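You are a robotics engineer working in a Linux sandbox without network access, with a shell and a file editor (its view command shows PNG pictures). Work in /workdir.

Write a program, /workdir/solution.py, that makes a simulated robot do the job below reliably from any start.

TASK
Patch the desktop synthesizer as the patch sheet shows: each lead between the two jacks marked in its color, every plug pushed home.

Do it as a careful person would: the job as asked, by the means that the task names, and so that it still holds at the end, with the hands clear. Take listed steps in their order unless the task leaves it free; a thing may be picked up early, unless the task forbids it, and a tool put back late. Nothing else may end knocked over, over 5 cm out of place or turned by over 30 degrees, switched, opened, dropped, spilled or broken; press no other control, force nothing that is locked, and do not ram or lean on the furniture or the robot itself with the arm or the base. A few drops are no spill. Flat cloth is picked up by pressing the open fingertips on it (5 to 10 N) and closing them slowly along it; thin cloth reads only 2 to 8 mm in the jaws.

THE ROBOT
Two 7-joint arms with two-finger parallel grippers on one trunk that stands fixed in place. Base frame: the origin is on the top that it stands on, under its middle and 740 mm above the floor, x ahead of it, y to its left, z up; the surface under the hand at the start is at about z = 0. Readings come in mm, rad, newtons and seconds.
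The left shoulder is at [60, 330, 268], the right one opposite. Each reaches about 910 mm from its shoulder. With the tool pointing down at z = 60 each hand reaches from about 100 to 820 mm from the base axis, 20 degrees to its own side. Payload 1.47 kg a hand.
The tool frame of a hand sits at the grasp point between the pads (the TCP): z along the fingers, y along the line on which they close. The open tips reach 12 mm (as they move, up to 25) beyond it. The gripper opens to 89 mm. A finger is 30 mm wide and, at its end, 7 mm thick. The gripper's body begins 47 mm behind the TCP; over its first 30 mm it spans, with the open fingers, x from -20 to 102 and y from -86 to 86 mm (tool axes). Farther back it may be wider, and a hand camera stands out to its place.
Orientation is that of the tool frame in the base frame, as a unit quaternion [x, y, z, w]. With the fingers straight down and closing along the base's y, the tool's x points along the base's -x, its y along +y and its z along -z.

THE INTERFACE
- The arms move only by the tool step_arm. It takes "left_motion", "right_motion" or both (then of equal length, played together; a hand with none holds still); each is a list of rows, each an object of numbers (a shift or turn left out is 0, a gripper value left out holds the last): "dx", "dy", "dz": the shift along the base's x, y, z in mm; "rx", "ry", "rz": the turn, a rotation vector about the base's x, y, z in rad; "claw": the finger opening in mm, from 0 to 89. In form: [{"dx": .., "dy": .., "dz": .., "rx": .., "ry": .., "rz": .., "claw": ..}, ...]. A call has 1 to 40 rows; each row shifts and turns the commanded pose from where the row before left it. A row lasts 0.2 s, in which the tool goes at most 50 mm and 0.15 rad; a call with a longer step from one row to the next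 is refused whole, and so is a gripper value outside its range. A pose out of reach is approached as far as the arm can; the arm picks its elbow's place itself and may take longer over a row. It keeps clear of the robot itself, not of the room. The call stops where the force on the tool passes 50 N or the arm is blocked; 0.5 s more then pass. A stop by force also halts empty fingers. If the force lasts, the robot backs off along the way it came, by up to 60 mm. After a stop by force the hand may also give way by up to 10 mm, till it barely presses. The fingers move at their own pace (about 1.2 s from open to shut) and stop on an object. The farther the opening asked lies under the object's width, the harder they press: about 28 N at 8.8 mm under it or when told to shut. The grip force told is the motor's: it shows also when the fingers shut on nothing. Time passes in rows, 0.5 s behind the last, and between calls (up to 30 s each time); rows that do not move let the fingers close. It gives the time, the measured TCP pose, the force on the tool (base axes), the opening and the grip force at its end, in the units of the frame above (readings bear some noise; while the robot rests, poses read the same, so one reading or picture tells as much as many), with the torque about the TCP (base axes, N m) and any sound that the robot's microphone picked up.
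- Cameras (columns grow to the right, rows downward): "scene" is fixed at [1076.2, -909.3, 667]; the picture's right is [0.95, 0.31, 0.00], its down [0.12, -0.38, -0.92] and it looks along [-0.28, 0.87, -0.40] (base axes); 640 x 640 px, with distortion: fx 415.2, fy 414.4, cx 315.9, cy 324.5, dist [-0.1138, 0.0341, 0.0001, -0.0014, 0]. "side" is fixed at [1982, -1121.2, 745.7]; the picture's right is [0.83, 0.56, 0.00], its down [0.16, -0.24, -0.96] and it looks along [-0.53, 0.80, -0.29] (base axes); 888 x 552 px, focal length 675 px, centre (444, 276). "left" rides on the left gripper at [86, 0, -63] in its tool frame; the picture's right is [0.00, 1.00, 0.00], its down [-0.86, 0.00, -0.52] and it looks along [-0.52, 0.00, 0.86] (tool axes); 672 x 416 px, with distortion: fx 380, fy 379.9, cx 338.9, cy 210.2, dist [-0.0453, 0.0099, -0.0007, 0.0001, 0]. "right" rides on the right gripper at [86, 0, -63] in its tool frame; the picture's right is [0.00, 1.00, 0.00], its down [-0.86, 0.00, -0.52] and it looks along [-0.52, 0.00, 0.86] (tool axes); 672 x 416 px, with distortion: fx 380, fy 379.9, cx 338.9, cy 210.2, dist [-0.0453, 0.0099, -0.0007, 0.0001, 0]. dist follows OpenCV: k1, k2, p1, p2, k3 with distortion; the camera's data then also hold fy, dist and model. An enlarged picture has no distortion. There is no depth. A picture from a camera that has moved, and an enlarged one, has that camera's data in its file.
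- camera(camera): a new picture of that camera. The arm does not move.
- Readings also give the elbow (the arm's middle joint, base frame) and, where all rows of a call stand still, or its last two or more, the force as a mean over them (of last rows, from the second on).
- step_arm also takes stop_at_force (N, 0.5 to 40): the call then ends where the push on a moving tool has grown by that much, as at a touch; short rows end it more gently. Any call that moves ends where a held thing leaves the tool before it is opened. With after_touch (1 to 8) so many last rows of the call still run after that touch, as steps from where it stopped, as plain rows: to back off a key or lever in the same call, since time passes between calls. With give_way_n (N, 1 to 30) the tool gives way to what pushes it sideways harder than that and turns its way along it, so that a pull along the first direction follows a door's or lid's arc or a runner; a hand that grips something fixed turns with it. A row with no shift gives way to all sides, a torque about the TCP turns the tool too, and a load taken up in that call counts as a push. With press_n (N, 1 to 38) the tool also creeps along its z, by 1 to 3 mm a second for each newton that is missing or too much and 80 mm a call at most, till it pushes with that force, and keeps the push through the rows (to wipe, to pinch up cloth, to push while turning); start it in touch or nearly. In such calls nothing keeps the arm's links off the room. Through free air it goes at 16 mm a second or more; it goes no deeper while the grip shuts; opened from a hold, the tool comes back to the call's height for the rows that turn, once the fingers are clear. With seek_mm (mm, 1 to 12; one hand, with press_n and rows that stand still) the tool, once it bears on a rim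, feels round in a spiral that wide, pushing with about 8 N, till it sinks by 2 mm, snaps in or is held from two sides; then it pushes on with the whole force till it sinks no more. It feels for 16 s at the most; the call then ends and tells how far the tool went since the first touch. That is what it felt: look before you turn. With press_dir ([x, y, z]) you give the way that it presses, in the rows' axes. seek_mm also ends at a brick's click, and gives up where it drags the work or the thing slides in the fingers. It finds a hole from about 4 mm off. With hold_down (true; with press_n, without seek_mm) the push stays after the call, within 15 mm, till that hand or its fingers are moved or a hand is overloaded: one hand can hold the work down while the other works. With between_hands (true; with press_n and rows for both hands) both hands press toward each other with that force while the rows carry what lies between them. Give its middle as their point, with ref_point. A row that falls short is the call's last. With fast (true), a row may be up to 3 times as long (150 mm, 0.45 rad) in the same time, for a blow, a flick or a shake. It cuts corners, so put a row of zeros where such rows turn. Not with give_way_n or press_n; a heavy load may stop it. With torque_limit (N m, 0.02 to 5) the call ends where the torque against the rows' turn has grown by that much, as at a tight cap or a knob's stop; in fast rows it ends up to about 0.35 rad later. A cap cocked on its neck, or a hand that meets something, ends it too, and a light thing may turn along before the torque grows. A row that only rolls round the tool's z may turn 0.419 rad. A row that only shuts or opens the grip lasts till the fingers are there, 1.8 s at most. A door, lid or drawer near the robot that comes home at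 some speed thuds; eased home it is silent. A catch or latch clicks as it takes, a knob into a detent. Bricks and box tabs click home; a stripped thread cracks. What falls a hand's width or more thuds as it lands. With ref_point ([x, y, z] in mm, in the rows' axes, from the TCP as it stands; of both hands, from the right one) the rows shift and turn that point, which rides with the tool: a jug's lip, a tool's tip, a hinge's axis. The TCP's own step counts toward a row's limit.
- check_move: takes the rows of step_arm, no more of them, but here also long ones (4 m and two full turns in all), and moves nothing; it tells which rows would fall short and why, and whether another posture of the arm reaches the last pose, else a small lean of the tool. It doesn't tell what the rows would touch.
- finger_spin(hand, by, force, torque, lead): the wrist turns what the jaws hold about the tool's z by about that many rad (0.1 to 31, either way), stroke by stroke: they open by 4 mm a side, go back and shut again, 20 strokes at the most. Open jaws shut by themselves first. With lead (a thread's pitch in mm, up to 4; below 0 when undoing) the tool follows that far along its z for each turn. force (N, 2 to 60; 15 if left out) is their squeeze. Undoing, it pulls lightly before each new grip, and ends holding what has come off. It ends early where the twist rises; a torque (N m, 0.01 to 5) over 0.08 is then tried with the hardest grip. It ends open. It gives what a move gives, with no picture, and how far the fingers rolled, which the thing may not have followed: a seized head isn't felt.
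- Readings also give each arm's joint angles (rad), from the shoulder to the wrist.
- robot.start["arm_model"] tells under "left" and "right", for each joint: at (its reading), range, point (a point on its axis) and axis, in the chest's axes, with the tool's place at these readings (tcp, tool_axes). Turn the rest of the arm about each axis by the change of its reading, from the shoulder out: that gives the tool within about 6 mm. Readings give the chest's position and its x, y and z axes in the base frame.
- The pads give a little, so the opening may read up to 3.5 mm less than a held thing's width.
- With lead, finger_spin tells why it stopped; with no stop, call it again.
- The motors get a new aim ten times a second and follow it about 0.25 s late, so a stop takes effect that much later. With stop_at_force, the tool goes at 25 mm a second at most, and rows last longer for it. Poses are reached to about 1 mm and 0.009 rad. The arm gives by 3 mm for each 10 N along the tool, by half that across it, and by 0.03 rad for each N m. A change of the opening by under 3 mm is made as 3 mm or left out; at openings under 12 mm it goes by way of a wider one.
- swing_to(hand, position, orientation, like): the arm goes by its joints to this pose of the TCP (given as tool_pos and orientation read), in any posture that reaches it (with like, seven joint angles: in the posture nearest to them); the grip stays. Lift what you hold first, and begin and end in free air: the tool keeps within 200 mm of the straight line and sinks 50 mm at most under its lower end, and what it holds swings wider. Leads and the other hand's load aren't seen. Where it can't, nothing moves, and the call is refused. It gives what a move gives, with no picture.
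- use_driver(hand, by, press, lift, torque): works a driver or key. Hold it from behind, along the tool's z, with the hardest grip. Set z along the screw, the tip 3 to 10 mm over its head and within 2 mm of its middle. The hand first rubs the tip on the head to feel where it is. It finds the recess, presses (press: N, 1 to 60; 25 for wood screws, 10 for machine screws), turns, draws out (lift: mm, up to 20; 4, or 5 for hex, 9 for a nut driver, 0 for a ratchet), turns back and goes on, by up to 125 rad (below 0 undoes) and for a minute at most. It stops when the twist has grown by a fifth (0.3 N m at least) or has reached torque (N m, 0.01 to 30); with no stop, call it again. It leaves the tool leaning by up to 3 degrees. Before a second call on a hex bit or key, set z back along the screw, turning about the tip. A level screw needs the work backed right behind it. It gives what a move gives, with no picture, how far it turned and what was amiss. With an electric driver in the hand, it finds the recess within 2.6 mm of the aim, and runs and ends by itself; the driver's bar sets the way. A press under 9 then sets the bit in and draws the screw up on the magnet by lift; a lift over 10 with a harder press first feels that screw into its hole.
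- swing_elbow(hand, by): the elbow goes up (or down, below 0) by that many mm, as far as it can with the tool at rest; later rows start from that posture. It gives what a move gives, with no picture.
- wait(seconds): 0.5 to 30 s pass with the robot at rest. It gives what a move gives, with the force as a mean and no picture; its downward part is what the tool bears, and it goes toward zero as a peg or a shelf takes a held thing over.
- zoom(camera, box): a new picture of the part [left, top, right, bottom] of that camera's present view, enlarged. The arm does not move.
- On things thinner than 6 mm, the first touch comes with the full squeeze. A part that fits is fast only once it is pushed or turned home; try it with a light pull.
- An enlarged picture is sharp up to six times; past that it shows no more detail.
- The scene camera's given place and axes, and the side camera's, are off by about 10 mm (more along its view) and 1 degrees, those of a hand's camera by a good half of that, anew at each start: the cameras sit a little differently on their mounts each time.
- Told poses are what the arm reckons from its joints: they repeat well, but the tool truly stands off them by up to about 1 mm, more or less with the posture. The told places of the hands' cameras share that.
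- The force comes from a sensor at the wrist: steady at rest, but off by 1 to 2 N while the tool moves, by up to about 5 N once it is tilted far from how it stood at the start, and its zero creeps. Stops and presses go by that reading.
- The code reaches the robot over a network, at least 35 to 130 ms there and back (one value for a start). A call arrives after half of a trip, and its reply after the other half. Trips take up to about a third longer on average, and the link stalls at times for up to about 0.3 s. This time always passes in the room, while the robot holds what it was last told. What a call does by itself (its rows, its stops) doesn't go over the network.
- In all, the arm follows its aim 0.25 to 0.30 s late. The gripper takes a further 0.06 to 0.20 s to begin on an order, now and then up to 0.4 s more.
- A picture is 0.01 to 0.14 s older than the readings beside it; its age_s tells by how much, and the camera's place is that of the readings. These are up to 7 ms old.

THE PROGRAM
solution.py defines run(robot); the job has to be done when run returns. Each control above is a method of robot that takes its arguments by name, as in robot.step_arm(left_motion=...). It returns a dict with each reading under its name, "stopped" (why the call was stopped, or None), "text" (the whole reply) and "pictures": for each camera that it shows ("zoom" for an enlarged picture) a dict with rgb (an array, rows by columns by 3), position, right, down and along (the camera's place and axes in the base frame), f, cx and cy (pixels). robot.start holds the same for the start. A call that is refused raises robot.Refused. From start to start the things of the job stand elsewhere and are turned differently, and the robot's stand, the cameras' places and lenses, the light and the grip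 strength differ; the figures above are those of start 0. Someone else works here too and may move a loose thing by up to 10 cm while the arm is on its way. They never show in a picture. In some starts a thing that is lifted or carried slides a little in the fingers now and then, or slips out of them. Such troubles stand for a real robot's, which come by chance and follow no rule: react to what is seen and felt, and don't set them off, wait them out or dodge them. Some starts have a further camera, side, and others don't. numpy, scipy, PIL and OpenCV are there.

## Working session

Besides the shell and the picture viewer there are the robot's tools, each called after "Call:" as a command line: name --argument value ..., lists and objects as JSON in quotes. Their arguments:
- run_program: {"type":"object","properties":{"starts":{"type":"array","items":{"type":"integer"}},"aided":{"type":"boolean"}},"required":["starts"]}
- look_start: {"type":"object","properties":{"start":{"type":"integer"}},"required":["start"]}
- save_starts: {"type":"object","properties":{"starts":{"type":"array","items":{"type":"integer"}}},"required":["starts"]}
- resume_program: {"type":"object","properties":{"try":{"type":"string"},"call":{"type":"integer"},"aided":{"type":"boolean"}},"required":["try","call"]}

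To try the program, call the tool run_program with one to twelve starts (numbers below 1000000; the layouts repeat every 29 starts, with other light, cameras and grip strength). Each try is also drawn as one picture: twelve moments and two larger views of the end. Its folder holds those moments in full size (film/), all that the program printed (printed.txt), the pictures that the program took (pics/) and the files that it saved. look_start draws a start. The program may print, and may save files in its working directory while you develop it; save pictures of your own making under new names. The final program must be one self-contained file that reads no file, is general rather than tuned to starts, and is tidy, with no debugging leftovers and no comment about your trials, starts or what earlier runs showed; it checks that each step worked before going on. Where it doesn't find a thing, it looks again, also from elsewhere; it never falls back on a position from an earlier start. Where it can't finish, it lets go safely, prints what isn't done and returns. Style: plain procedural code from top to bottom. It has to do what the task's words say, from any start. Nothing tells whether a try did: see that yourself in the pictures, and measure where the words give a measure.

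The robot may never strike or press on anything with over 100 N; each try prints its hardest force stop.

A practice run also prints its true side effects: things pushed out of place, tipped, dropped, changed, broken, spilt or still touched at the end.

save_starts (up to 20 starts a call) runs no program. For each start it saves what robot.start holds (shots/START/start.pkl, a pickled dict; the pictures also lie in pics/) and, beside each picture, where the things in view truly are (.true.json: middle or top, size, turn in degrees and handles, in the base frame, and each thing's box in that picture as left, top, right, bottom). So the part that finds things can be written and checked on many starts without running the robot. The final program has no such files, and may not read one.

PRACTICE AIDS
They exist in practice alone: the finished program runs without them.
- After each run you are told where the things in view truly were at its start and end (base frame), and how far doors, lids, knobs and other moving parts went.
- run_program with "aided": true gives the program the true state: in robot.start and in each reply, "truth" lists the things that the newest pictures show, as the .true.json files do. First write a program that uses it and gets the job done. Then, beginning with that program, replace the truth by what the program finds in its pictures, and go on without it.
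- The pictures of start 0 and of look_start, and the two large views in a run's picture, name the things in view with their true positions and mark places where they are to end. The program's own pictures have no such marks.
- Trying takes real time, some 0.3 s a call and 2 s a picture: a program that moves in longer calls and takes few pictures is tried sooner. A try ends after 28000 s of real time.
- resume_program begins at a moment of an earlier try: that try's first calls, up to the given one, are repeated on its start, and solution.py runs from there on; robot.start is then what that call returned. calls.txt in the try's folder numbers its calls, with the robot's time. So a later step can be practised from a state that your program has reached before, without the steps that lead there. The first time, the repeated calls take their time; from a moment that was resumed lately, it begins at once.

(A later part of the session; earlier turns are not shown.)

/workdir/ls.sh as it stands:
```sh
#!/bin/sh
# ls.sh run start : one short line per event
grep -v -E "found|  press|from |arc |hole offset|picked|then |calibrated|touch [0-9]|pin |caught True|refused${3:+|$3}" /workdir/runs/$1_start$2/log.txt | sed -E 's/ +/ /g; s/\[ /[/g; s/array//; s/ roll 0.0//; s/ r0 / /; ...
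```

Call:
run_program --starts '[290,292,295,300,307,312,291,293,298,303,294,302]' --aided true

```text
start 290: the program ran to its end; ended at 1862 s after 1100 calls; force stops 0; side effects: none; picture: runs/031_start290/film.png
truly, at the start (base frame, mm): red mini lead middle [489.0, -176.0, 11.0]; red mini plug middle [643.0, -178.0, 14.0], turned -93.0 degrees; red mini plug middle [336.0, -174.0, 14.0], turned 87.0 degrees; orange mini lead middle [488.0, -240.0, 11.0]; orange mini plug middle [642.0, -242.0, 14.0], turned -93.0 degrees; orange mini plug middle [335.0, -238.0, 14.0], turned 87.0 degrees; yellow mini lead middle [481.0, 430.0, 11.0]; yellow mini plug middle [635.0, 426.0, 14.0], turned -94.0 degrees; yellow mini plug middle [328.0, 434.0, 14.0], turned 86.0 degrees; green mini lead middle [489.0, -208.0, 11.0]; green mini plug middle [642.0, -210.0, 14.0], turned -93.0 degrees; green mini plug middle [335.0, -206.0, 14.0], turned 87.0 degrees; blue mini lead middle [483.0, 494.0, 11.0]; blue mini plug middle [636.0, 490.0, 14.0], turned -94.0 degrees; blue mini plug middle [329.0, 498.0, 14.0], turned 86.0 degrees; purple mini lead middle [490.0, -144.0, 11.0]
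truly, at the end (base frame, mm): red mini lead middle [435.0, -51.0, 142.0]; red mini plug middle [394.0, -32.0, 57.0], turned -77.0 degrees; red mini plug middle [456.0, -88.0, 57.0], turned 60.0 degrees; orange mini lead middle [416.0, -45.0, 106.0]; orange mini plug middle [458.0, -34.0, 58.0], turned 134.0 degrees; orange mini plug middle [395.0, 22.0, 57.0], turned -75.0 degrees; yellow mini lead middle [392.0, 2.0, 104.0]; yellow mini plug middle [396.0, 76.0, 57.0], turned -72.0 degrees; yellow mini plug middle [426.0, -11.0, 57.0], turned -159.0 degrees; green mini lead middle [420.0, 60.0, 135.0]; green mini plug middle [459.0, 20.0, 57.0], turned 169.0 degrees; green mini plug middle [397.0, 130.0, 57.0], turned -77.0 degrees; blue mini lead middle [413.0, 185.0, 113.0]; blue mini plug middle [430.0, 151.0, 58.0], turned -169.0 degrees; blue mini plug middle [464.0, 237.0, 57.0], turned -76.0 degrees; purple mini lead middle [433.0, 190.0, 92.0]

start 292: the program ran to its end; ended at 1915 s after 1149 calls; force stops 0; side effects: none; picture: runs/031_start292/film.png
truly, at the start (base frame, mm): red mini lead middle [507.0, -374.0, 11.0]; red mini plug middle [660.0, -372.0, 14.0], turned -92.0 degrees; red mini plug middle [353.0, -376.0, 14.0], turned 88.0 degrees; orange mini lead middle [508.0, -438.0, 11.0]; orange mini plug middle [661.0, -436.0, 14.0], turned -92.0 degrees; orange mini plug middle [354.0, -440.0, 14.0], turned 88.0 degrees; yellow mini lead middle [485.0, 234.0, 11.0]; yellow mini plug middle [638.0, 234.0, 14.0], turned -92.0 degrees; green mini lead middle [507.0, -406.0, 11.0]; green mini plug middle [661.0, -404.0, 14.0], turned -92.0 degrees; green mini plug middle [354.0, -408.0, 14.0], turned 88.0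 degrees; blue mini lead middle [485.0, 298.0, 11.0]; blue mini plug middle [638.0, 298.0, 14.0], turned -92.0 degrees; purple mini lead middle [506.0, -342.0, 11.0]; purple mini plug middle [660.0, -340.0, 14.0], turned -92.0 degrees; purple mini plug middle [353.0, -344.0, 14.0], turned 88.0 degrees
truly, at the end (base frame, mm): red mini lead middle [480.0, -207.0, 92.0]; red mini plug middle [488.0, -261.0, 57.0], turned 66.0 degrees; red mini plug middle [418.0, -215.0, 57.0], turned -62.0 degrees; orange mini lead middle [445.0, -222.0, 120.0]; orange mini plug middle [481.0, -208.0, 57.0], turned 141.0 degrees; orange mini plug middle [412.0, -161.0, 57.0], turned -62.0 degrees; yellow mini lead middle [410.0, -171.0, 110.0]; yellow mini plug middle [447.0, -189.0, 57.0], turned -121.0 degrees; yellow mini plug middle [405.0, -108.0, 57.0], turned 71.0 degrees; green mini lead middle [426.0, -125.0, 132.0]; green mini plug middle [399.0, -54.0, 57.0], turned -82.0 degrees; green mini plug middle [475.0, -154.0, 57.0], turned -179.0 degrees; blue mini lead middle [466.0, -3.0, 113.0]; blue mini plug middle [429.0, -29.0, 57.0], turned -4.0 degrees; blue mini plug middle [450.0, 61.0, 57.0], turned 137.0 degrees; purple mini lead middle [409.0, -45.0, 117.0]

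start 295: the program ran to its end; ended at 2131 s after 1266 calls; force stops 0; side effects: none; picture: runs/031_start295/film.png
truly, at the start (base frame, mm): red mini lead middle [483.0, -295.0, 11.0]; red mini plug middle [637.0, -297.0, 14.0], turned -93.0 degrees; red mini plug middle [330.0, -294.0, 14.0], turned 87.0 degrees; orange mini lead middle [482.0, -359.0, 11.0]; orange mini plug middle [636.0, -361.0, 14.0], turned -93.0 degrees; orange mini plug middle [329.0, -358.0, 14.0], turned 87.0 degrees; yellow mini lead middle [485.0, 334.0, 11.0]; yellow mini plug middle [638.0, 334.0, 14.0], turned -92.0 degrees; yellow mini plug middle [332.0, 334.0, 14.0], turned 88.0 degrees; green mini lead middle [483.0, -327.0, 11.0]; green mini plug middle [636.0, -329.0, 14.0], turned -93.0 degrees; green mini plug middle [329.0, -326.0, 14.0], turned 87.0 degrees; blue mini lead middle [485.0, 398.0, 11.0]; blue mini plug middle [638.0, 398.0, 14.0], turned -92.0 degrees; purple mini lead middle [484.0, -263.0, 11.0]; purple mini plug middle [637.0, -265.0, 14.0], turned -93.0 degrees
truly, at the end (base frame, mm): red mini lead middle [425.0, -138.0, 110.0]; red mini plug middle [398.0, -121.0, 57.0], turned 1.0 degrees; red mini plug middle [460.0, -178.0, 57.0], turned 80.0 degrees; orange mini lead middle [449.0, -59.0, 115.0]; orange mini plug middle [401.0, -67.0, 57.0], turned -66.0 degrees; orange mini plug middle [462.0, -124.0, 57.0], turned 60.0 degrees; yellow mini lead middle [398.0, -76.0, 120.0]; yellow mini plug middle [403.0, -13.0, 58.0], turned 60.0 degrees; yellow mini plug middle [431.0, -101.0, 57.0], turned -144.0 degrees; green mini lead middle [417.0, -30.0, 132.0]; green mini plug middle [406.0, 41.0, 57.0], turned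 -79.0 degrees; green mini plug middle [465.0, -70.0, 57.0], turned 130.0 degrees; blue mini lead middle [420.0, 99.0, 111.0]; blue mini plug middle [474.0, 146.0, 57.0], turned -77.0 degrees; blue mini plug middle [439.0, 61.0, 57.0], turned -171.0 degrees; purple mini lead middle [442.0, 30.0, 100.0]

start 300: the program ran to its end; ended at 2452 s after 1479 calls; force stops 0; side effects: none; picture: runs/031_start300/film.png
truly, at the start (base frame, mm): red mini lead middle [481.0, -289.0, 11.0]; red mini plug middle [634.0, -287.0, 14.0], turned -92.0 degrees; red mini plug middle [327.0, -290.0, 14.0], turned 88.0 degrees; orange mini lead middle [481.0, -353.0, 11.0]; orange mini plug middle [635.0, -351.0, 14.0], turned -92.0 degrees; orange mini plug middle [328.0, -354.0, 14.0], turned 88.0 degrees; yellow mini lead middle [485.0, 334.0, 11.0]; yellow mini plug middle [638.0, 334.0, 14.0], turned -92.0 degrees; yellow mini plug middle [332.0, 334.0, 14.0], turned 88.0 degrees; green mini lead middle [481.0, -321.0, 11.0]; green mini plug middle [635.0, -319.0, 14.0], turned -92.0 degrees; green mini plug middle [328.0, -322.0, 14.0], turned 88.0 degrees; blue mini lead middle [485.0, 398.0, 11.0]; blue mini plug middle [638.0, 398.0, 14.0], turned -92.0 degrees; blue mini plug middle [332.0, 398.0, 14.0], turned 88.0 degrees; purple mini lead middle [481.0, -257.0, 11.0]
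truly, at the end (base frame, mm): red mini lead middle [478.0, -102.0, 91.0]; red mini plug middle [517.0, -162.0, 57.0], turned 74.0 degrees; red mini plug middle [447.0, -116.0, 57.0], turned -67.0 degrees; orange mini lead middle [473.0, -119.0, 127.0]; orange mini plug middle [441.0, -62.0, 57.0], turned -63.0 degrees; orange mini plug middle [511.0, -108.0, 57.0], turned 141.0 degrees; yellow mini lead middle [438.0, -70.0, 121.0]; yellow mini plug middle [434.0, -9.0, 58.0], turned 71.0 degrees; yellow mini plug middle [476.0, -90.0, 57.0], turned -139.0 degrees; green mini lead middle [459.0, -22.0, 135.0]; green mini plug middle [504.0, -54.0, 57.0], turned 178.0 degrees; green mini plug middle [427.0, 45.0, 57.0], turned -68.0 degrees; blue mini lead middle [433.0, 110.0, 110.0]; blue mini plug middle [478.0, 160.0, 57.0], turned -45.0 degrees; blue mini plug middle [456.0, 71.0, 58.0], turned 179.0 degrees; purple mini lead middle [550.0, 25.0, 4.0]

start 307: the program ran to its end; ended at 2541 s after 1550 calls; force stops 1, the hardest at 50 N; side effects: none; picture: runs/031_start307/film.png
truly, at the start (base frame, mm): red mini lead middle [502.0, -382.0, 11.0]; red mini plug middle [655.0, -384.0, 14.0], turned -93.0 degrees; red mini plug middle [348.0, -380.0, 14.0], turned 86.0 degrees; orange mini lead middle [501.0, -446.0, 11.0]; orange mini plug middle [654.0, -448.0, 14.0], turned -93.0 degrees; orange mini plug middle [347.0, -444.0, 14.0], turned 87.0 degrees; yellow mini lead middle [485.0, 234.0, 11.0]; yellow mini plug middle [638.0, 234.0, 14.0], turned -92.0 degrees; yellow mini plug middle [332.0, 234.0, 14.0], turned 88.0 degrees; green mini lead middle [501.0, -414.0, 11.0]; green mini plug middle [655.0, -416.0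, 14.0], turned -93.0 degrees; green mini plug middle [348.0, -412.0, 14.0], turned 87.0 degrees; blue mini lead middle [485.0, 298.0, 11.0]; blue mini plug middle [638.0, 298.0, 14.0], turned -92.0 degrees; blue mini plug middle [332.0, 298.0, 14.0], turned 88.0 degrees; purple mini lead middle [502.0, -350.0, 11.0]
truly, at the end (base frame, mm): red mini lead middle [420.0, -239.0, 143.0]; red mini plug middle [399.0, -212.0, 57.0], turned -71.0 degrees; red mini plug middle [456.0, -274.0, 57.0], turned 81.0 degrees; orange mini lead middle [416.0, -174.0, 106.0]; orange mini plug middle [406.0, -158.0, 57.0], turned -61.0 degrees; orange mini plug middle [462.0, -220.0, 57.0], turned 123.0 degrees; yellow mini lead middle [417.0, -161.0, 105.0]; yellow mini plug middle [433.0, -194.0, 58.0], turned -129.0 degrees; yellow mini plug middle [412.0, -105.0, 57.0], turned 68.0 degrees; green mini lead middle [429.0, -126.0, 133.0]; green mini plug middle [419.0, -51.0, 57.0], turned -90.0 degrees; green mini plug middle [469.0, -166.0, 57.0], turned 167.0 degrees; blue mini lead middle [494.0, -19.0, 112.0]; blue mini plug middle [453.0, -34.0, 58.0], turned -19.0 degrees; blue mini plug middle [496.0, 48.0, 57.0], turned 125.0 degrees; purple mini lead middle [435.0, -37.0, 119.0]

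start 312: the program ran to its end; ended at 1972 s after 1173 calls; force stops 0; side effects: none; picture: runs/031_start312/film.png
truly, at the start (base frame, mm): red mini lead middle [485.0, -274.0, 11.0]; red mini plug middle [638.0, -274.0, 14.0], turned -93.0 degrees; red mini plug middle [332.0, -274.0, 14.0], turned 87.0 degrees; orange mini lead middle [485.0, -338.0, 11.0]; orange mini plug middle [638.0, -338.0, 14.0], turned -92.0 degrees; orange mini plug middle [332.0, -338.0, 14.0], turned 88.0 degrees; yellow mini lead middle [485.0, 348.0, 11.0]; yellow mini plug middle [638.0, 357.0, 14.0], turned -89.0 degrees; yellow mini plug middle [332.0, 339.0, 14.0], turned 91.0 degrees; green mini lead middle [485.0, -306.0, 11.0]; green mini plug middle [638.0, -306.0, 14.0], turned -93.0 degrees; green mini plug middle [332.0, -306.0, 14.0], turned 87.0 degrees; blue mini lead middle [481.0, 411.0, 11.0]; blue mini plug middle [634.0, 421.0, 14.0], turned -89.0 degrees; blue mini plug middle [328.0, 402.0, 14.0], turned 91.0 degrees; purple mini lead middle [485.0, -242.0, 11.0]
truly, at the end (base frame, mm): red mini lead middle [477.0, -127.0, 96.0]; red mini plug middle [435.0, -120.0, 57.0], turned -61.0 degrees; red mini plug middle [499.0, -175.0, 57.0], turned 68.0 degrees; orange mini lead middle [453.0, -130.0, 110.0]; orange mini plug middle [436.0, -66.0, 57.0], turned -81.0 degrees; orange mini plug middle [500.0, -121.0, 57.0], turned 143.0 degrees; yellow mini lead middle [438.0, -81.0, 114.0]; yellow mini plug middle [468.0, -98.0, 57.0], turned -124.0 degrees; yellow mini plug middle [437.0, -12.0, 57.0], turned 63.0 degrees; green mini lead middle [453.0, -28.0, 133.0]; green mini plug middle [500.0, -67.0, 57.0], turned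 171.0 degrees; green mini plug middle [438.0, 42.0, 57.0], turned -80.0 degrees; blue mini lead middle [451.0, 100.0, 111.0]; blue mini plug middle [503.0, 149.0, 57.0], turned -75.0 degrees; blue mini plug middle [470.0, 64.0, 57.0], turned -169.0 degrees; purple mini lead middle [449.0, 37.0, 113.0]

start 291: the program ran to its end; ended at 2578 s after 1649 calls; force stops 0; side effects: none; picture: runs/031_start291/film.png
truly, at the start (base frame, mm): red mini lead middle [151.0, 140.0, 11.0]; red mini plug middle [-2.0, 148.0, 14.0], turned 84.0 degrees; red mini plug middle [304.0, 131.0, 14.0], turned -96.0 degrees; orange mini lead middle [155.0, 203.0, 11.0]; orange mini plug middle [1.0, 212.0, 14.0], turned 84.0 degrees; orange mini plug middle [308.0, 195.0, 14.0], turned -96.0 degrees; yellow mini lead middle [169.0, -490.0, 11.0]; yellow mini plug middle [15.0, -485.0, 14.0], turned 86.0 degrees; yellow mini plug middle [322.0, -495.0, 14.0], turned -94.0 degrees; green mini lead middle [153.0, 172.0, 11.0]; green mini plug middle [0.0, 180.0, 14.0], turned 84.0 degrees; green mini plug middle [306.0, 163.0, 14.0], turned -96.0 degrees; blue mini lead middle [167.0, -554.0, 11.0]; blue mini plug middle [13.0, -549.0, 14.0], turned 86.0 degrees; blue mini plug middle [320.0, -559.0, 14.0], turned -94.0 degrees; purple mini lead middle [149.0, 108.0, 11.0]
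truly, at the end (base frame, mm): red mini lead middle [198.0, -7.0, 143.0]; red mini plug middle [166.0, 5.0, 57.0], turned -46.0 degrees; red mini plug middle [234.0, -44.0, 58.0], turned 114.0 degrees; orange mini lead middle [191.0, -59.0, 139.0]; orange mini plug middle [170.0, -48.0, 57.0], turned -25.0 degrees; orange mini plug middle [237.0, -98.0, 57.0], turned 115.0 degrees; yellow mini lead middle [221.0, -102.0, 104.0]; yellow mini plug middle [203.0, -68.0, 57.0], turned -46.0 degrees; yellow mini plug middle [240.0, -152.0, 57.0], turned 111.0 degrees; green mini lead middle [230.0, -157.0, 98.0]; green mini plug middle [244.0, -206.0, 57.0], turned 156.0 degrees; green mini plug middle [173.0, -102.0, 58.0], turned 152.0 degrees; blue mini lead middle [170.0, -274.0, 109.0]; blue mini plug middle [187.0, -318.0, 57.0], turned 172.0 degrees; blue mini plug middle [213.0, -230.0, 58.0], turned -57.0 degrees; purple mini lead middle [203.0, -219.0, 137.0]

start 293: the program ran to its end; ended at 3446 s after 2083 calls; force stops 0; side effects: none; picture: runs/031_start293/film.png
truly, at the start (base frame, mm): red mini lead middle [164.0, 128.0, 11.0]; red mini plug middle [10.0, 134.0, 14.0], turned 85.0 degrees; red mini plug middle [317.0, 122.0, 14.0], turned -95.0 degrees; orange mini lead middle [166.0, 192.0, 11.0]; orange mini plug middle [13.0, 198.0, 14.0], turned 85.0 degrees; orange mini plug middle [320.0, 186.0, 14.0], turned -95.0 degrees; yellow mini lead middle [165.0, -484.0, 11.0]; yellow mini plug middle [11.0, -484.0, 14.0], turned 88.0 degrees; yellow mini plug middle [318.0, -484.0, 14.0], turned -92.0 degrees; green mini lead middle [165.0, 160.0, 11.0]; green mini plug middle [12.0, 166.0, 14.0], turned 85.0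 degrees; green mini plug middle [318.0, 154.0, 14.0], turned -95.0 degrees; blue mini lead middle [165.0, -548.0, 11.0]; blue mini plug middle [11.0, -548.0, 14.0], turned 88.0 degrees; blue mini plug middle [318.0, -548.0, 14.0], turned -92.0 degrees; purple mini lead middle [162.0, 96.0, 11.0]
truly, at the end (base frame, mm): red mini lead middle [240.0, -5.0, 142.0]; red mini plug middle [268.0, -22.0, 57.0], turned 109.0 degrees; red mini plug middle [206.0, 34.0, 57.0], turned -109.0 degrees; orange mini lead middle [223.0, -86.0, 111.0]; orange mini plug middle [204.0, -20.0, 57.0], turned 69.0 degrees; orange mini plug middle [266.0, -76.0, 57.0], turned -114.0 degrees; yellow mini lead middle [198.0, -53.0, 66.0]; yellow mini plug middle [93.0, 36.0, 9.0], turned -89.0 degrees; yellow mini plug middle [264.0, -130.0, 59.0], turned 111.0 degrees; green mini lead middle [176.0, -55.0, 43.0]; green mini plug middle [273.0, -155.0, 56.0], turned -174.0 degrees; green mini plug middle [51.0, 23.0, 7.0], turned -120.0 degrees; blue mini lead middle [175.0, -238.0, 120.0]; blue mini plug middle [193.0, -290.0, 57.0], turned 160.0 degrees; blue mini plug middle [229.0, -205.0, 57.0], turned -73.0 degrees; purple mini lead middle [221.0, -194.0, 139.0]

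start 298: the program ran to its end; ended at 2612 s after 1536 calls; force stops 0; side effects: none; picture: runs/031_start298/film.png
truly, at the start (base frame, mm): red mini lead middle [148.0, 127.0, 11.0]; red mini plug middle [-5.0, 131.0, 14.0], turned 86.0 degrees; red mini plug middle [302.0, 122.0, 14.0], turned -94.0 degrees; orange mini lead middle [150.0, 190.0, 11.0]; orange mini plug middle [-3.0, 195.0, 14.0], turned 86.0 degrees; orange mini plug middle [304.0, 186.0, 14.0], turned -94.0 degrees; yellow mini lead middle [165.0, -484.0, 11.0]; yellow mini plug middle [11.0, -484.0, 14.0], turned 88.0 degrees; yellow mini plug middle [318.0, -484.0, 14.0], turned -92.0 degrees; green mini lead middle [149.0, 159.0, 11.0]; green mini plug middle [-4.0, 163.0, 14.0], turned 86.0 degrees; green mini plug middle [303.0, 154.0, 14.0], turned -94.0 degrees; blue mini lead middle [165.0, -548.0, 11.0]; blue mini plug middle [11.0, -548.0, 14.0], turned 88.0 degrees; blue mini plug middle [318.0, -548.0, 14.0], turned -92.0 degrees; purple mini lead middle [148.0, 94.0, 11.0]
truly, at the end (base frame, mm): red mini lead middle [204.0, 17.0, 143.0]; red mini plug middle [169.0, 28.0, 58.0], turned -47.0 degrees; red mini plug middle [236.0, -23.0, 58.0], turned 112.0 degrees; orange mini lead middle [227.0, -68.0, 117.0]; orange mini plug middle [238.0, -77.0, 58.0], turned 163.0 degrees; orange mini plug middle [172.0, -26.0, 57.0], turned 11.0 degrees; yellow mini lead middle [222.0, -80.0, 124.0]; yellow mini plug middle [204.0, -47.0, 57.0], turned -66.0 degrees; yellow mini plug middle [240.0, -131.0, 58.0], turned 111.0 degrees; green mini lead middle [215.0, -120.0, 114.0]; green mini plug middle [174.0, -80.0, 57.0], turned -26.0 degrees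; green mini plug middle [243.0, -185.0, 57.0], turned 111.0 degrees; blue mini lead middle [160.0, -249.0, 110.0]; blue mini plug middle [184.0, -296.0, 57.0], turned 170.0 degrees; blue mini plug middle [212.0, -208.0, 57.0], turned -23.0 degrees; purple mini lead middle [199.0, -199.0, 139.0]

start 303: the program ran to its end; ended at 3320 s after 2090 calls; force stops 0; side effects: skiff lead blue is still touched; picture: runs/031_start303/film.png
truly, at the start (base frame, mm): red mini lead middle [149.0, 143.0, 11.0]; red mini plug middle [-5.0, 149.0, 14.0], turned 85.0 degrees; red mini plug middle [302.0, 138.0, 14.0], turned -95.0 degrees; orange mini lead middle [151.0, 207.0, 11.0]; orange mini plug middle [-2.0, 213.0, 14.0], turned 85.0 degrees; orange mini plug middle [304.0, 202.0, 14.0], turned -95.0 degrees; yellow mini lead middle [165.0, -484.0, 11.0]; yellow mini plug middle [11.0, -484.0, 14.0], turned 88.0 degrees; yellow mini plug middle [318.0, -484.0, 14.0], turned -92.0 degrees; green mini lead middle [150.0, 175.0, 11.0]; green mini plug middle [-3.0, 181.0, 14.0], turned 85.0 degrees; green mini plug middle [303.0, 170.0, 14.0], turned -95.0 degrees; blue mini lead middle [165.0, -548.0, 11.0]; blue mini plug middle [11.0, -548.0, 14.0], turned 88.0 degrees; blue mini plug middle [318.0, -548.0, 14.0], turned -92.0 degrees; purple mini lead middle [148.0, 111.0, 11.0]
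truly, at the end (base frame, mm): red mini lead middle [192.0, 1.0, 142.0]; red mini plug middle [160.0, 11.0, 57.0], turned -38.0 degrees; red mini plug middle [229.0, -37.0, 58.0], turned 120.0 degrees; orange mini lead middle [186.0, -74.0, 142.0]; orange mini plug middle [165.0, -43.0, 58.0], turned -56.0 degrees; orange mini plug middle [234.0, -91.0, 58.0], turned 124.0 degrees; yellow mini lead middle [189.0, -95.0, 129.0]; yellow mini plug middle [239.0, -144.0, 57.0], turned 163.0 degrees; yellow mini plug middle [199.0, -62.0, 57.0], turned 162.0 degrees; green mini lead middle [236.0, -136.0, 111.0]; green mini plug middle [245.0, -198.0, 57.0], turned 160.0 degrees; green mini plug middle [171.0, -97.0, 57.0], turned -179.0 degrees; blue mini lead middle [171.0, -278.0, 97.0]; blue mini plug middle [192.0, -312.0, 57.0], turned -171.0 degrees; blue mini plug middle [215.0, -223.0, 57.0], turned -42.0 degrees; purple mini lead middle [199.0, -216.0, 137.0]

start 294: the program ran to its end; ended at 2696 s after 1550 calls; force stops 0; side effects: none; picture: runs/031_start294/film.png
truly, at the start (base frame, mm): red mini lead middle [142.0, 440.0, 11.0]; red mini plug middle [-12.0, 439.0, 14.0], turned 88.0 degrees; red mini plug middle [295.0, 440.0, 14.0], turned -93.0 degrees; orange mini lead middle [142.0, 504.0, 11.0]; orange mini plug middle [-12.0, 503.0, 14.0], turned 88.0 degrees; orange mini plug middle [295.0, 504.0, 14.0], turned -92.0 degrees; yellow mini lead middle [165.0, -184.0, 11.0]; yellow mini plug middle [11.0, -184.0, 14.0], turned 88.0 degrees; yellow mini plug middle [318.0, -184.0, 14.0], turned -92.0 degrees; green mini lead middle [142.0, 472.0, 11.0]; green mini plug middle [-12.0, 471.0, 14.0], turned 88.0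 degrees; green mini plug middle [295.0, 472.0, 14.0], turned -92.0 degrees; blue mini lead middle [165.0, -248.0, 11.0]; blue mini plug middle [11.0, -248.0, 14.0], turned 88.0 degrees; blue mini plug middle [318.0, -248.0, 14.0], turned -92.0 degrees; purple mini lead middle [142.0, 408.0, 11.0]
truly, at the end (base frame, mm): red mini lead middle [200.0, 275.0, 95.0]; red mini plug middle [265.0, 256.0, 58.0], turned 29.0 degrees; red mini plug middle [209.0, 318.0, 57.0], turned -158.0 degrees; orange mini lead middle [244.0, 260.0, 113.0]; orange mini plug middle [202.0, 265.0, 57.0], turned 52.0 degrees; orange mini plug middle [258.0, 203.0, 57.0], turned -114.0 degrees; yellow mini lead middle [197.0, 198.0, 102.0]; yellow mini plug middle [251.0, 149.0, 57.0], turned 108.0 degrees; yellow mini plug middle [230.0, 239.0, 57.0], turned 171.0 degrees; green mini lead middle [232.0, 159.0, 109.0]; green mini plug middle [194.0, 211.0, 57.0], turned 25.0 degrees; green mini plug middle [243.0, 96.0, 57.0], turned -119.0 degrees; blue mini lead middle [220.0, 41.0, 114.0]; blue mini plug middle [209.0, 78.0, 57.0], turned 4.0 degrees; blue mini plug middle [165.0, -3.0, 57.0], turned 119.0 degrees; purple mini lead middle [231.0, 103.0, 122.0]

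start 302: the program ran to its end; ended at 3401 s after 2170 calls; force stops 0; side effects: none; picture: runs/031_start302/film.png
truly, at the start (base frame, mm): red mini lead middle [164.0, 448.0, 11.0]; red mini plug middle [11.0, 447.0, 14.0], turned 88.0 degrees; red mini plug middle [318.0, 448.0, 14.0], turned -92.0 degrees; orange mini lead middle [164.0, 511.0, 11.0]; orange mini plug middle [10.0, 511.0, 14.0], turned 88.0 degrees; orange mini plug middle [317.0, 512.0, 14.0], turned -92.0 degrees; yellow mini lead middle [165.0, -184.0, 11.0]; yellow mini plug middle [12.0, -184.0, 14.0], turned 88.0 degrees; yellow mini plug middle [318.0, -184.0, 14.0], turned -92.0 degrees; green mini lead middle [164.0, 480.0, 11.0]; green mini plug middle [10.0, 479.0, 14.0], turned 88.0 degrees; green mini plug middle [317.0, 480.0, 14.0], turned -92.0 degrees; blue mini lead middle [165.0, -248.0, 11.0]; blue mini plug middle [12.0, -248.0, 14.0], turned 88.0 degrees; blue mini plug middle [318.0, -248.0, 14.0], turned -92.0 degrees; purple mini lead middle [164.0, 415.0, 11.0]
truly, at the end (base frame, mm): red mini lead middle [194.0, 273.0, 90.0]; red mini plug middle [260.0, 258.0, 57.0], turned 29.0 degrees; red mini plug middle [200.0, 317.0, 57.0], turned -154.0 degrees; orange mini lead middle [236.0, 260.0, 113.0]; orange mini plug middle [196.0, 263.0, 57.0], turned 54.0 degrees; orange mini plug middle [256.0, 204.0, 57.0], turned -116.0 degrees; yellow mini lead middle [261.0, 214.0, 106.0]; yellow mini plug middle [226.0, 238.0, 58.0], turned 32.0 degrees; yellow mini plug middle [251.0, 150.0, 57.0], turned -115.0 degrees; green mini lead middle [212.0, 139.0, 95.0]; green mini plug middle [192.0, 209.0, 57.0], turned -3.0 degrees;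 green mini plug middle [247.0, 96.0, 57.0], turned -118.0 degrees; blue mini lead middle [230.0, 40.0, 113.0]; blue mini plug middle [214.0, 77.0, 57.0], turned 7.0 degrees; blue mini plug middle [175.0, -7.0, 57.0], turned 101.0 degrees; purple mini lead middle [230.0, 97.0, 118.0]
```

```bash
cd /workdir; for s in 290 292 295 300 307 312 291 293 298 303 294 302; do echo "--- $s"; ./ls.sh 031 $s ' == |rock|sideways|seen| [lr] j[0-9]|move (left|right)' | head -40; done | cut -c1-130
```

```text
--- 290
1862 All leads are patched.
--- 292
1141 caught False sunk 3.04
1666 hooked 0 [39 -13 14] F [2 2 1] the force on the tool changed by as much as was asked; the 
1915 All leads are patched.
--- 295
365 ! the plug does not turn in the fingers
509 ! no free way for the right arm
1816 ! no way to take a plug of the white lead
2131 All leads are patched.
--- 300
632 ! no free way for the left arm
676 ! the yellow plug is not where it was
1487 ! the jack is not where it was
1487 SOUND ['heard: thud']
1560 ! no way to take a plug of the purple lead
1575 ! no way to take a plug of the purple lead
1854 ! the jack is not where it was
2045 touched at [0 -0 -0]
2242 ! no way to take a plug of the purple lead
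2258 ! no way to take a plug of the purple lead
2273 ! no way to take a plug of the purple lead
2362 ! no way to take a plug of the purple lead
2379 ! no way to take a plug of the purple lead
2394 ! no way to take a plug of the purple lead
2452 Not done: purple in FILTER OUT, purple in AMP IN
--- 307
800 caught False sunk 5.34
877 hooked 0 [-115 -26 12] F [0 -1 2] the force on the tool changed by as much as was asked; the c
881 hooked 1 [-117 -24 12] F [1 -0 2] the force on the tool changed by as much as was asked; the c
884 hooked 2 [-121 -20 12] F [1 -1 2] the force on the tool changed by as much as was asked; the c
888 hooked 3 [-121 -21 12] F [1 -1 1] the force on the tool changed by as much as was asked; the c
1450 hooked 0 [22 -47 38] F [0 -1 -1] the force on the tool changed by as much as was asked; the 
1800 hooked 0 [39 -13 14] F [-0 0 1] the force on the tool changed by as much as was asked; the 
1811 ! no way to take a plug of the white lead
1994 hooked 0 [61 -56 21] F [1 1 0] the force on the tool changed by as much as was asked; the c
2094 stuck F [-1 8 6] w11.2
2099 regrip F [1 2 5] w11.2
2113 stuck F [0 5 13 ] w10.8
2118 regrip F [0 2 3] w11.2
2118 stuck F [0 2 3] w11.2
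2118 ! the plug did not go home
2186 caught False sunk 4.86
2229 caught False sunk 5.81
2297 ! no free way for the left arm
2540 All leads are patched.
--- 312
1680 ! no way to take a plug of the white lead
1972 All leads are patched.
--- 291
218 ! no way to take a plug of the white lead
578 caught False sunk 7.81
622 caught False sunk 5.43
909 ! the plug does not turn in the fingers
1014 caught False sunk 2.35
1039 stuck F [-2 -9 7] w11.3
1044 regrip F [3 -11 0] w11.6
1050 stuck F [-0 -4 4] w11.3
1055 regrip F [-0 -6 0] w11.6
1065 hooked 0 [35 -23 27] F [-0 1 -0] the force on the tool changed by as much as was asked; the c
1068 hooked 1 [36 -14 21] F [-1 1 -0] the force on the tool changed by as much as was asked; the c
1072 hooked 2 [37 -9 16] F [-1 1 -0] the force on the tool changed by as much as was asked; the c
1076 hooked 3 [45 -10 20] F [-0 1 -0] the force on the tool changed by as much as was asked; the c
1079 hooked 4 [36 -9 13] F [-0 -0 0] the force on the tool changed by as much as was asked; the c
1085 hooked 5 [42 -32 18] F [0 2 1] the force on the tool changed by as much as was asked; the c
1223 caught False sunk 2.08
1517 ! the pink plug is not where it was
1728 stuck F [2 -7 1] w11.3
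1732 regrip F [-1 -9 -2] w11.6
2577 All leads are patched.
--- 293
548 caught False sunk 5.05
1334 ! the pink plug is not where it was
1378 ! the fingers got no good hold of the plug (0 mm)
1438 ! the fingers got no good hold of the plug (0 mm)
1492 touched at [-0 0 1]
1569 STOP stopped in row 4 (right hand): the held thing left the tool; the commanded pose is now the measured one
1571 ! the fingers have no good hold of the plug (0 mm)
1638 ! no way to take a plug of the green lead
1739 ! no way to take a plug of the green lead
1944 stuck F [-0 -8 4] w11.2
1948 regrip F [0 -3 0] w11.2
1961 stuck F [-2 -14 3] w11.2
1966 regrip F [0 -4 0] w11.2
1979 stuck F [-0 -15 3] w11.2
1979 ! the plug did not go home
1980 While laying it down: the hand was stopped: stopped in row 2 (right hand): the force on the tool changed by as much
2237 felt 6 21 [-167 -122 222] F [1 -1 -2] the force on the tool changed by as much as was asked; the 
2238 ! the hand was stopped: stopped in row 3 (left hand): the force on the tool changed by as much as was asked; the co
2296 felt 6 21 [-171 -126 214] F [1 -1 -2 ] the force on the tool changed by as much as was asked; the 
2298 ! the hand was stopped: stopped in row 3 (left hand): the force on the tool changed by as much as was asked; the co
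3197 ! no way to take a plug of the green lead
3446 enough
--- 298
214 touched at [-0 -1 0]
467 caught False sunk 3.30
749 ! the plug lies too flat in the fingers
849 ! the plug lies too flat in the fingers
993 touched at [-0 0 2]
1036 ! no free way for the right arm
1094 touched at [0 0 0]
2478 caught False sunk 2.00
2611 All leads are patched.
--- 303
468 ! no way to take a plug of the white lead
496 ! no way to take a plug of the white lead
512 ! no way to take a plug of the white lead
1762 caught False sunk 3.39
1878 ! the jack is not where it was
2055 check d would fall short: row 9 (row 9: the arm would meet the robot's body; short by 28 mm and 0 rad; another post
2080 ! the fingers got no good hold of the plug (0 mm)
2175 caught False sunk 6.15
2577 synth 12 12 [0 0 0] 0.00
2671 ! no way to take a plug of the white lead
2693 synth 11 11 [0 0 0] 0.00
2759 ! no way to take a plug of the white lead
2792 synth 12 12 [0 0 0] 0.00
2897 Trying another way: the arm does not go that way
2898 Trying another way: the arm does not go that way
2899 Trying another way: the arm does not go that way
2899 ! no free way for the left arm
3033 synth 12 12 [0 0 0] 0.00
3143 ! no way to take a plug of the white lead
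3320 enough
--- 294
248 touched at [-0 -0 0]
675 ! no free way for the right arm
1454 hooked 0 [-85 -62 61] F [2 0 -0] the force on the tool changed by as much as was asked; the
1979 stuck F [0 9 4 ] w11.1
1983 regrip F [0 9 0] w11.5
2360 touched at [-0 -0 14 ]
2364 ! the fingers got no good hold of the plug (0 mm)
2429 ! no way to take a plug of the white lead
2453 ! no way to take a plug of the white lead
2511 ! no way to take a plug of the white lead
2695 All leads are patched.
--- 302
488 caught False sunk 2.46
1277 hooked 0 [-85 -66 16] F [-0 1 -0] the force on the tool changed by as much as was asked; the 
1280 hooked 1 [-86 -64 9] F [-1 2 0] the force on the tool changed by as much as was asked; the 
1283 hooked 2 [-86 -62 8] F [-1 2 -0] the force on the tool changed by as much as was asked; the 
2320 No orange plug shows in STEPS PITCH.
2510 ! no way to take a plug of the orange lead
2734 ! no way to take a plug of the orange lead
2934 ! no way to take a plug of the orange lead
3164 ! no way to take a plug of the orange lead
3330 Trying another way: the arm does not go that way
3400 enough
```

```bash
cd /workdir && ./ls.sh 031 300 'rock|sideways' | sed -n '1,200p' | awk '$1>=560' | cut -c1-110 | head -90; ls runs/031_start300/*.jpg | xargs -n1 basename | tr '\n' ' '
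```

```text
606 == orange 4
606 yellow l j8 3 t55 yaw 160 H 345 rest [100 -157 -41] -50
632 ! no free way for the left arm
632 == fail_yellow 4
662 yellow l j8 2 t55 yaw 160 H 345 rest [100 -157 -41] -50
676 ! the yellow plug is not where it was
676 == fail_yellow 4
693 yellow l j8 4 t55 yaw 160 H 345 rest [100 -157 -41] -50
710 seen 0.91 [277 -229 -34] yaw -97 dip -3 off 2 err [-0 -0 1] 3 deg
808 == yellow 5
808 yellow l j3 1 t55 yaw -40 H 225 
820 seen 0.97 [111 -161 -39] yaw -63 dip 17 off 13 err [0 0 -0 ] 1 deg
906 == yellow 6
906 green r j10 2 t55 r17 yaw 20 H 345 rest [-149 -130 -41] -140
963 seen 0.93 [-337 144 -36] yaw 83 dip -2 off 1 err [-1 0 0] 2 deg
963 green r j10 2 t55 yaw 20 H 345 rest [-122 -157 -41] -130
1072 == green 7
1072 green r j7 0 t55 yaw -100 H 221 
1087 seen 0.97 [-132 -163 -39] yaw -115 dip 17 off 12 err [-0 -0 0] 0 deg
1161 == green 8
1161 pink l j14 3 t66 yaw 20 H 345 rest [-94 -132 -41] -150
1186 seen 0.93 [346 56 -34 ] yaw 82 dip -9 off 4 
1286 == pink 9
1286 pink l j9 0 t55 yaw -100 H 217 
1301 seen 0.98 [-102 -147 -39] yaw -143 dip 14 off 18 
1373 == pink 10
1373 purple r j12 3 t55 yaw 40 H 345 rest [-170 -164 -41] -150
1426 seen 0.91 [-273 137 -35 ] yaw 83 dip -3 off 1 
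1426 purple r j12 3 t55 yaw -20 H 345 rest [-186 -130 -41] -160
1487 ! the jack is not where it was
1487 == fail_purple 10
1487 SOUND ['heard: thud']
1560 ! no way to take a plug of the purple lead
1560 == fail_purple 10
1575 ! no way to take a plug of the purple lead
1575 == fail_purple 10
1578 blue l j17 2 t54 yaw 20 H 345 rest [-62 -164 -41] -150
1594 seen 0.92 [341 -237 -35] yaw -97 dip -3 off 4 err [-2 -0 0] 3 deg
1699 == blue 11
1699 blue l j11 1 t55 yaw -100 H 215 
1714 seen 0.94 [-74 -170 -40] yaw -155 dip 14 off 14 err [-1 -0 0] 2 deg
1784 == blue 12
1784 white l j18 2 t54 yaw 160 H 345 rest [286 -178 -32] -60
1803 seen 0.84 [246 -225 -35] yaw -97 dip -3 off 3 
1854 ! the jack is not where it was
1854 == fail_white 12
1895 white l j15 2 t55 yaw -160 H 345 rest [272 -130 -32] -20
1903 seen 0.83 [-69 -150 -42] yaw -169 dip -5 off 10 
1903 white l j15 3 t66 yaw -160 H 345 rest [272 -130 -32] -20
2008 == white 13
2008 white l j18 0 t55 yaw -40 H 135 
2029 seen 0.85 [173 -142 -43] yaw -74 dip 0 off 99 
2029 white move left 1.58 [([256., -164])]
2045 touched at [0 -0 -0]
2071 == white 13
2071 white l j18 0 t55 yaw -20 H 135 
2086 seen 0.92 [203 -125 -40 ] yaw -58 dip 15 off 65 
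2152 == white 14
2242 ! no way to take a plug of the purple lead
2242 == fail_purple 14
2258 ! no way to take a plug of the purple lead
2258 == fail_purple 14
2273 ! no way to take a plug of the purple lead
2273 == fail_purple 14
2362 ! no way to take a plug of the purple lead
2362 == fail_purple 14
2379 ! no way to take a plug of the purple lead
2379 == fail_purple 14
2394 ! no way to take a plug of the purple lead
2394 == fail_purple 14
2452 Not done: purple in FILTER OUT, purple in AMP IN
s0321_red.jpg s0401_red.jpg s0519_orange.jpg s0606_orange.jpg s0632_fail_yellow.jpg s0676_fail_yellow.jpg s0808_yellow.jpg s0906_yellow.jpg s1072_green.jpg s1161_green.jpg s1286_pink.jpg s1373_pink.jpg s1487_fail_purple.jpg s1560_fail_purple.jpg s1575_fail_purple.jpg s1699_blue.jpg s1784_blue.jpg s1854_fail_white.jpg s2008_white.jpg s2071_white.jpg s2152_white.jpg s2242_fail_purple.jpg s2258_fail_purple.jpg s2273_fail_purple.jpg s2362_fail_purple.jpg s2379_fail_purple.jpg s2394_fail_purple.jpg 
```

```bash
cd /workdir && cat sv.py; cat src/h_plug.py
```

```text
import sys,pickle,cv2,numpy as np
def load(f):
    d=pickle.load(open(f,'rb'))
    for v in d['views']:
        if v.rgb.ndim<3: v.rgb=np.ascontiguousarray(cv2.imdecode(v.rgb,1)[...,::-1])
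    return d
def montage(ims,cols,w,out='/workdir/tmp/m.png'):
    ims=[cv2.resize(i,(w,int(i.shape[0]*w/i.shape[1])),interpolation=cv2.INTER_AREA) for i in ims]
    h=max(i.shape[0] for i in ims); M=np.zeros((h*((len(ims)+cols-1)//cols),w*cols,3),np.uint8)
    for k,i in enumerate(ims): M[k//cols*h:k//cols*h+i.shape[0],k%cols*w:k%cols*w+w]=i
    cv2.imwrite(out,M[...,::-1])
if __name__=='__main__':
    ims=[]
    for f in sys.argv[3:]:
        ims+=[v.rgb for v in load(f)['views']] if f.endswith('pkl') else [cv2.imread(f)[...,::-1]]
    montage(ims,int(sys.argv[1]),int(sys.argv[2]))

# ---------------------------------------------------------------- finding plugs

def learn_colours(hand, views):
    """A table for this camera: how likely each colour of pixel shows each lead, judged by the panel's white."""
    points = to_base(S.synth, [[54 * module - 189 + u, v, 0] for module in (0, 3)
                               for u in range(-20, 21, 5) for v in range(-66, 30, 6)])
    seen = np.concatenate([sample(view, points[None])[0][in_picture(view, points, 3)]
                           for view in views if view.hand == hand]).astype(float)
    cast = seen[seen.max(1) < 250].sum(0)
    white = np.percentile(seen[:, 1], 62) * cast / cast[1]
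    kinds = [(shade, 0.28, (0, 0.08, 0.18)) for shade in COLOURS.values()]
    kinds += [(shade, 0.25, (0, 0.05)) for shade in BACKGROUNDS]
    levels = np.arange(4, 256, 8, dtype=np.float32)
    pixels = np.stack(np.meshgrid(levels, levels, levels, indexing="ij"), -1).reshape(-1, 3)
    odds = []
    for shade, dimmest, glosses in kinds:
        shown = np.array([np.minimum(white * gain * (np.array(shade) + gloss), 255)
                          for gain in np.geomspace(dimmest, 1.4, 16) for gloss in glosses], np.float32)
        spread = 5 + 0.035 * np.linalg.norm(shown, axis=1)
        odds.append((np.exp(-0.5 * (pair_distances(pixels, shown) / spread) ** 2) / spread ** 3).mean(1))
    total, S.colour_table[hand] = sum(odds) + 2e-7, {}
    for odd, (name, shade) in zip(odds, COLOURS.items()):
        strength = (pixels / white).min(1) if name == "white" else np.ptp(pixels / white, axis=1) / np.ptp(shade)
        S.colour_table[hand][name] = (strength * odd / total).astype(np.float32).reshape(32, 32, 32)


def likeness(view, colour, size):
    """How much each pixel shows the lead, from 0 to 1, with size pixels to the mm; the sheet is left out."""
    rgb = cv2.GaussianBlur(view.rgb, (0, 0), 0.6) >> 3
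    image = S.colour_table[view.hand][colour][rgb[..., 0], rgb[..., 1], rgb[..., 2]]
    nearby = cv2.dilate(cv2.GaussianBlur(image, (0, 0), 1.5 * size), np.ones((int(24 * size) | 1,) * 2, np.uint8))
    image = np.clip(image / np.maximum(0.65 * nearby, 0.2) - 0.25, 0, 1)
    face = on_sheet(S.sheet, *np.mgrid[-SHEET_HALF_WIDTH:SHEET_HALF_WIDTH:22j, 0:300:16j])
    face = project(view, face[in_picture(view, face, -300)])
    if len(face):
        cv2.fillConvexPoly(image, cv2.convexHull(face.astype(np.int32)), 0)
    knobs = to_base(S.synth, [[u, v, z] for u in range(-212, 213, 53) for v in (30, 54) for z in (0, 15)])
    if colour == "white" and in_picture(view, knobs, -300).any():
        cv2.fillConvexPoly(image, cv2.convexHull(project(view, knobs[in_picture(view, knobs, -300)]).astype(np.int32)), 0)
    return cv2.GaussianBlur(image, (0, 0), 0.5 * size)


def plug_template(gap):
    """Spots just inside and outside a plug's outline, as rows (from the tip, sideways, bulge of a rim, weight)."""
    sides = [(s, k * w, 0, 0, k) for s, w in ((17, 5.6), (20, 5.6), (24, 5.6), (28, 5.6), (32, 5.6), (35, 5.5))
             for k in (-1, 1)]
    front = [(13.8, w, -np.sqrt(27 - w * w), -1, 0) for w in (-3.8, -3, 3, 3.8)]
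    back = [(s, k * w, 1.5, 0, k) for s, w in ((40.5, 4.7), (46, 2.9), (49.5, 2.6)) for k in (-1, 1)]
    return np.array([(s + way * gap * ds, w + way * gap * dw, bulge, -way * weight / len(spots))
                     for weight, spots in ((0.5, sides), (0.2, front), (0.3, back))
                     for s, w, bulge, ds, dw in spots for way in (-1, 1)])


def plug_scores(views, images, points, axes, gap=1.4):
    """How well the two best pictures show a plug at each point with each axis; 1 is a perfect match."""
    from_tip, sideways, bulge, weights = plug_template(gap).T
    scores = [np.zeros(len(points))]
    for view, image in zip(views, images):
        sight = unit(points - view.told[0])
        across = np.cross(axes, sight)
        slant = np.abs((axes * sight).sum(1)) / np.maximum(np.linalg.norm(across, axis=1), 0.3)
        along = POINT_TO_TIP - from_tip - slant[:, None] * bulge
        spots = points[:, None] + along[..., None] * axes[:, None] + sideways[:, None] * unit(across)[:, None]
        scores.append(sample(view, spots, image) @ weights * in_picture(view, points, 4))
    return np.sort(scores, axis=0)[-2:].mean(0) - 0.0004 * np.abs(points[:, 2] - 10)


def blob_pixels(image, size):
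    """Where the colour lies about as thick as a plug's barrel."""
    thick = cv2.GaussianBlur(image, (0, 0), 3.5 * size) - 0.8 * cv2.GaussianBlur(image, (0, 0), 12 * size)
    window = np.ones((int(16 * size) | 1,) * 2, np.uint8)
    rows, columns = np.nonzero((thick == cv2.dilate(thick, window)) & (thick > 0.25))
    order = np.argsort(-thick[rows, columns])
    return np.c_[columns, rows][order]


def refine_plug(views, images, point, axis):
    """Draw places and axes at random, each time round the best of those before; gives (score, point, axis)."""
    random, mean, spread = np.random.default_rng(0), np.r_[point, 14 * axis], np.diag([9.0, 9, 25, 9, 9, 25])
    for gap in np.geomspace(2.2, 0.7, 12):
        tried = random.multivariate_normal(mean, spread, 240)
        tried[:, 3:] = 14 * unit(tried[:, 3:])
        good = tried[np.argsort(-plug_scores(views, images, tried[:, :3], tried[:, 3:] / 14, gap))[:24]]
        mean, spread = good.mean(0), 0.35 * spread + (good - mean).T @ (good - mean) / len(good)
    return plug_scores(views, images, mean[None, :3], unit(mean[None, 3:]))[0], mean[:3], unit(mean[3:])


def fit_plug(views, images, points):
    """The best plug near a row of points, as (score, point, axis)."""
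    axes = np.array([np.cos(dip) * heading(yaw) - np.sin(dip) * UP for dip in (0.1, 0.6, 1.1)
                     for yaw in np.radians(np.arange(0, 360, 12))])
    points, axes = np.repeat(points, len(axes), 0), np.tile(axes, (len(points), 1))
    scores = plug_scores(views, images, points, axes, 2.4)
    first = axes[scores.argmax()]
    if scores.max() < 0.15:
        return scores.max(), points[0], first
    starts = [np.where(way * axes @ first > 0, scores, -1).argmax() for way in (1, -1)]
    return max((refine_plug(views, images, points[k], axes[k]) for k in starts), key=lambda fit: fit[0])


def find_plugs(colour, views, centre, reach, least):
    """The loose plugs of that colour within reach of the centre, the plainest first."""
    sizes = [view.f / (1.1 * view.told[0][2]) for view in views]
    images = [likeness(view, colour, size) for view, size in zip(views, sizes)]
    found = []
    for view, image, size in zip(views, images, sizes):
        tried = 0
        for pixel in blob_pixels(image, size):
            camera, sight = ray(view, pixel)
            points = camera + np.outer((np.arange(5, 125, 7) - camera[2]) / min(sight[2], -0.1), sight)
            points = points[(np.linalg.norm((points - centre)[:, :2], axis=1) < reach) & (sheet_distance(points) > 0)]
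            known = any(np.linalg.norm(np.cross(plug.point - camera, sight)) < 9 for plug in found if plug.score > 0.6)
            if len(points) and not known and tried < 8:
                tried += 1
                score, point, axis = fit_plug(views, images, points)
                found.append(SimpleNamespace(score=score, point=point, axis=axis))
    plugs, taken = [], [to_base(S.synth, JACKS[jack] + 13 * UP) for jack in S.seated]
    for plug in sorted(found, key=lambda plug: -plug.score):
        if plug.score > least and all(np.linalg.norm(plug.point - point) > 14 for point in taken):
            plugs.append(plug)
            taken.append(plug.point)
    return plugs


def trace_cable(colour, views, jack):
    """Follow the cable from its seated plug, keeping the likeliest ways; gives points along it and how well each shows."""
    images = []
    for view in views:
        size = view.f / view.told[0][2]
        image = likeness(view, colour, size)
        thin = image - cv2.morphologyEx(image, cv2.MORPH_OPEN, np.ones((int(14 * size) | 1,) * 2, np.uint8))
        images.append(np.minimum(cv2.GaussianBlur(thin, (0, 0), 1.2 * size), 0.4) / 0.4)
    random, ways = np.random.default_rng(0), UP[None]
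    paths, shown, scores = to_base(S.synth, JACKS[jack] + 35 * UP)[None, None], np.ones((1, 1)), np.zeros(1)
    for _ in range(int(CABLE_LENGTH / TRACE_STEP)):
        old = np.repeat(np.arange(len(ways)), 12000 // len(ways))
        new = unit(ways[old] + random.normal(0, 0.2, (len(old), 3)))
        points = paths[old, -1] + TRACE_STEP * new
        seen = np.mean([sample(view, points[None], image)[0] * in_picture(view, points) for view, image in zip(views, images)], 0)
        free = (points[:, 2] > 0) & (box_distance(to_frame(S.synth, points), (*-SYNTH_HALF, -99), (*SYNTH_HALF, 0)) > 0)
        total = scores[old] + seen ** 2 - 1.2 * ((new - ways[old]) ** 2).sum(1) - 9 * ~free
        order = np.argsort(-total)
        kept = order[np.sort(np.unique(np.round(np.c_[points / 3, 3 * new])[order], axis=0, return_index=True)[1])[:800]]
        paths, shown = np.concatenate([paths[old[kept]], points[kept, None]], 1), np.c_[shown[old[kept]], seen[kept]]
        ways, scores = new[kept], total[kept]
    return paths[0], shown[0]


# ---------------------------------------------------------------- the plug in the fingers

def held_axis(tilt):
    return np.stack([np.sin(tilt), np.zeros_like(tilt, float), np.cos(tilt)], -1)


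def held_picture(hand, around=()):
    position, axes = pose_now(hand)
    corners = np.array([[x, y, z] for x, z in ((-2, 60), (8, 22)) for y in (-14, 14)])
    return look_closer(hand, np.array([*(corners @ axes.T + position), *around]))


def pin_outline(camera, tilt):
    """Spots on the outline of the pin and the barrel's rim, from the ball of the tip: (spots, outward ways, weights)."""
    axis, side = held_axis(tilt), heading(np.pi / 2)
    sight = unit(PINCH + PINCH_TO_TIP * axis - camera)
    ahead, near = unit(axis - (axis @ sight) * sight), held_axis(tilt + np.pi / 2)
    ways = [np.cos(angle) * ahead + np.sin(angle) * side for angle in np.linspace(-1.05, 1.05, 7)]
    spots = [(PIN_RADIUS * way, way, 0.25 / 7) for way in ways]
    spots += [(k * PIN_RADIUS * side - back * axis, k * side, 0.4 / 16) for back in range(1, 9) for k in (-1, 1)]
    face, bulge = (PIN_RADIUS - PIN_LENGTH) * axis, np.sign(near @ ahead) * near
    spots += [(face + k * w * side + np.sqrt(25 - w * w) * bulge, ahead, 0.35 / 8) for w in (2.4, 3, 3.6, 4.2) for k in (-1, 1)]
    return [np.array(part) for part in zip(*spots)]


def find_tip(views, level, expected_tilt):
    """Where the ball of the held plug's tip is in the tool; in the last picture it stands at that level."""
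    position, axes = views[-1].tool
    camera = (camera_pose(views[-1])[0] - position) @ axes
    roots = [np.sqrt(cv2.GaussianBlur(view.rgb.astype(np.float32), (0, 0), view.f / 1000) + 4) for view in views]
    ahead, sideways = (part.reshape(-1, 1) for part in np.meshgrid(np.arange(-9, 33, 0.2), np.arange(-2, 2.1, 0.2)))
    arms = (ahead * np.cross(UP, axes[:, 1]) + sideways * axes[:, 1] + (level - (position + axes @ PINCH)[2]) * UP) @ axes
    fits = [(0, None)]
    for tilt in np.radians(np.arange(4, 90, 4)):
        near = arms[np.abs(np.arctan2(arms[:, 0], arms[:, 2]) - tilt) < 0.09]
        if len(near):
            spots, ways, weights = pin_outline(camera, tilt)
            contrast = 1
            for view, image in zip(views, roots):
                inner, outer = (sample(view, (PINCH + near[:, None] + spots + gap * ways) @ view.tool[1].T + view.tool[0], image)
                                for gap in (-0.25, 0.25))
                contrast = contrast * (np.linalg.norm(outer - inner, axis=2) + 0.15)
            scores = (contrast ** (0.5 / len(views)) @ weights - 0.5 * (tilt - expected_tilt) ** 2
                      - 0.003 * (np.linalg.norm(near, axis=1) - PINCH_TO_TIP) ** 2)
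            fits.append((scores.max(), PINCH + near[scores.argmax()]))
    score, ball = max(fits, key=lambda fit: fit[0])
    note("pin", score, ball)
    if score < 0.6:
        raise Setback("no plug shows in the fingers")
    return ball
```

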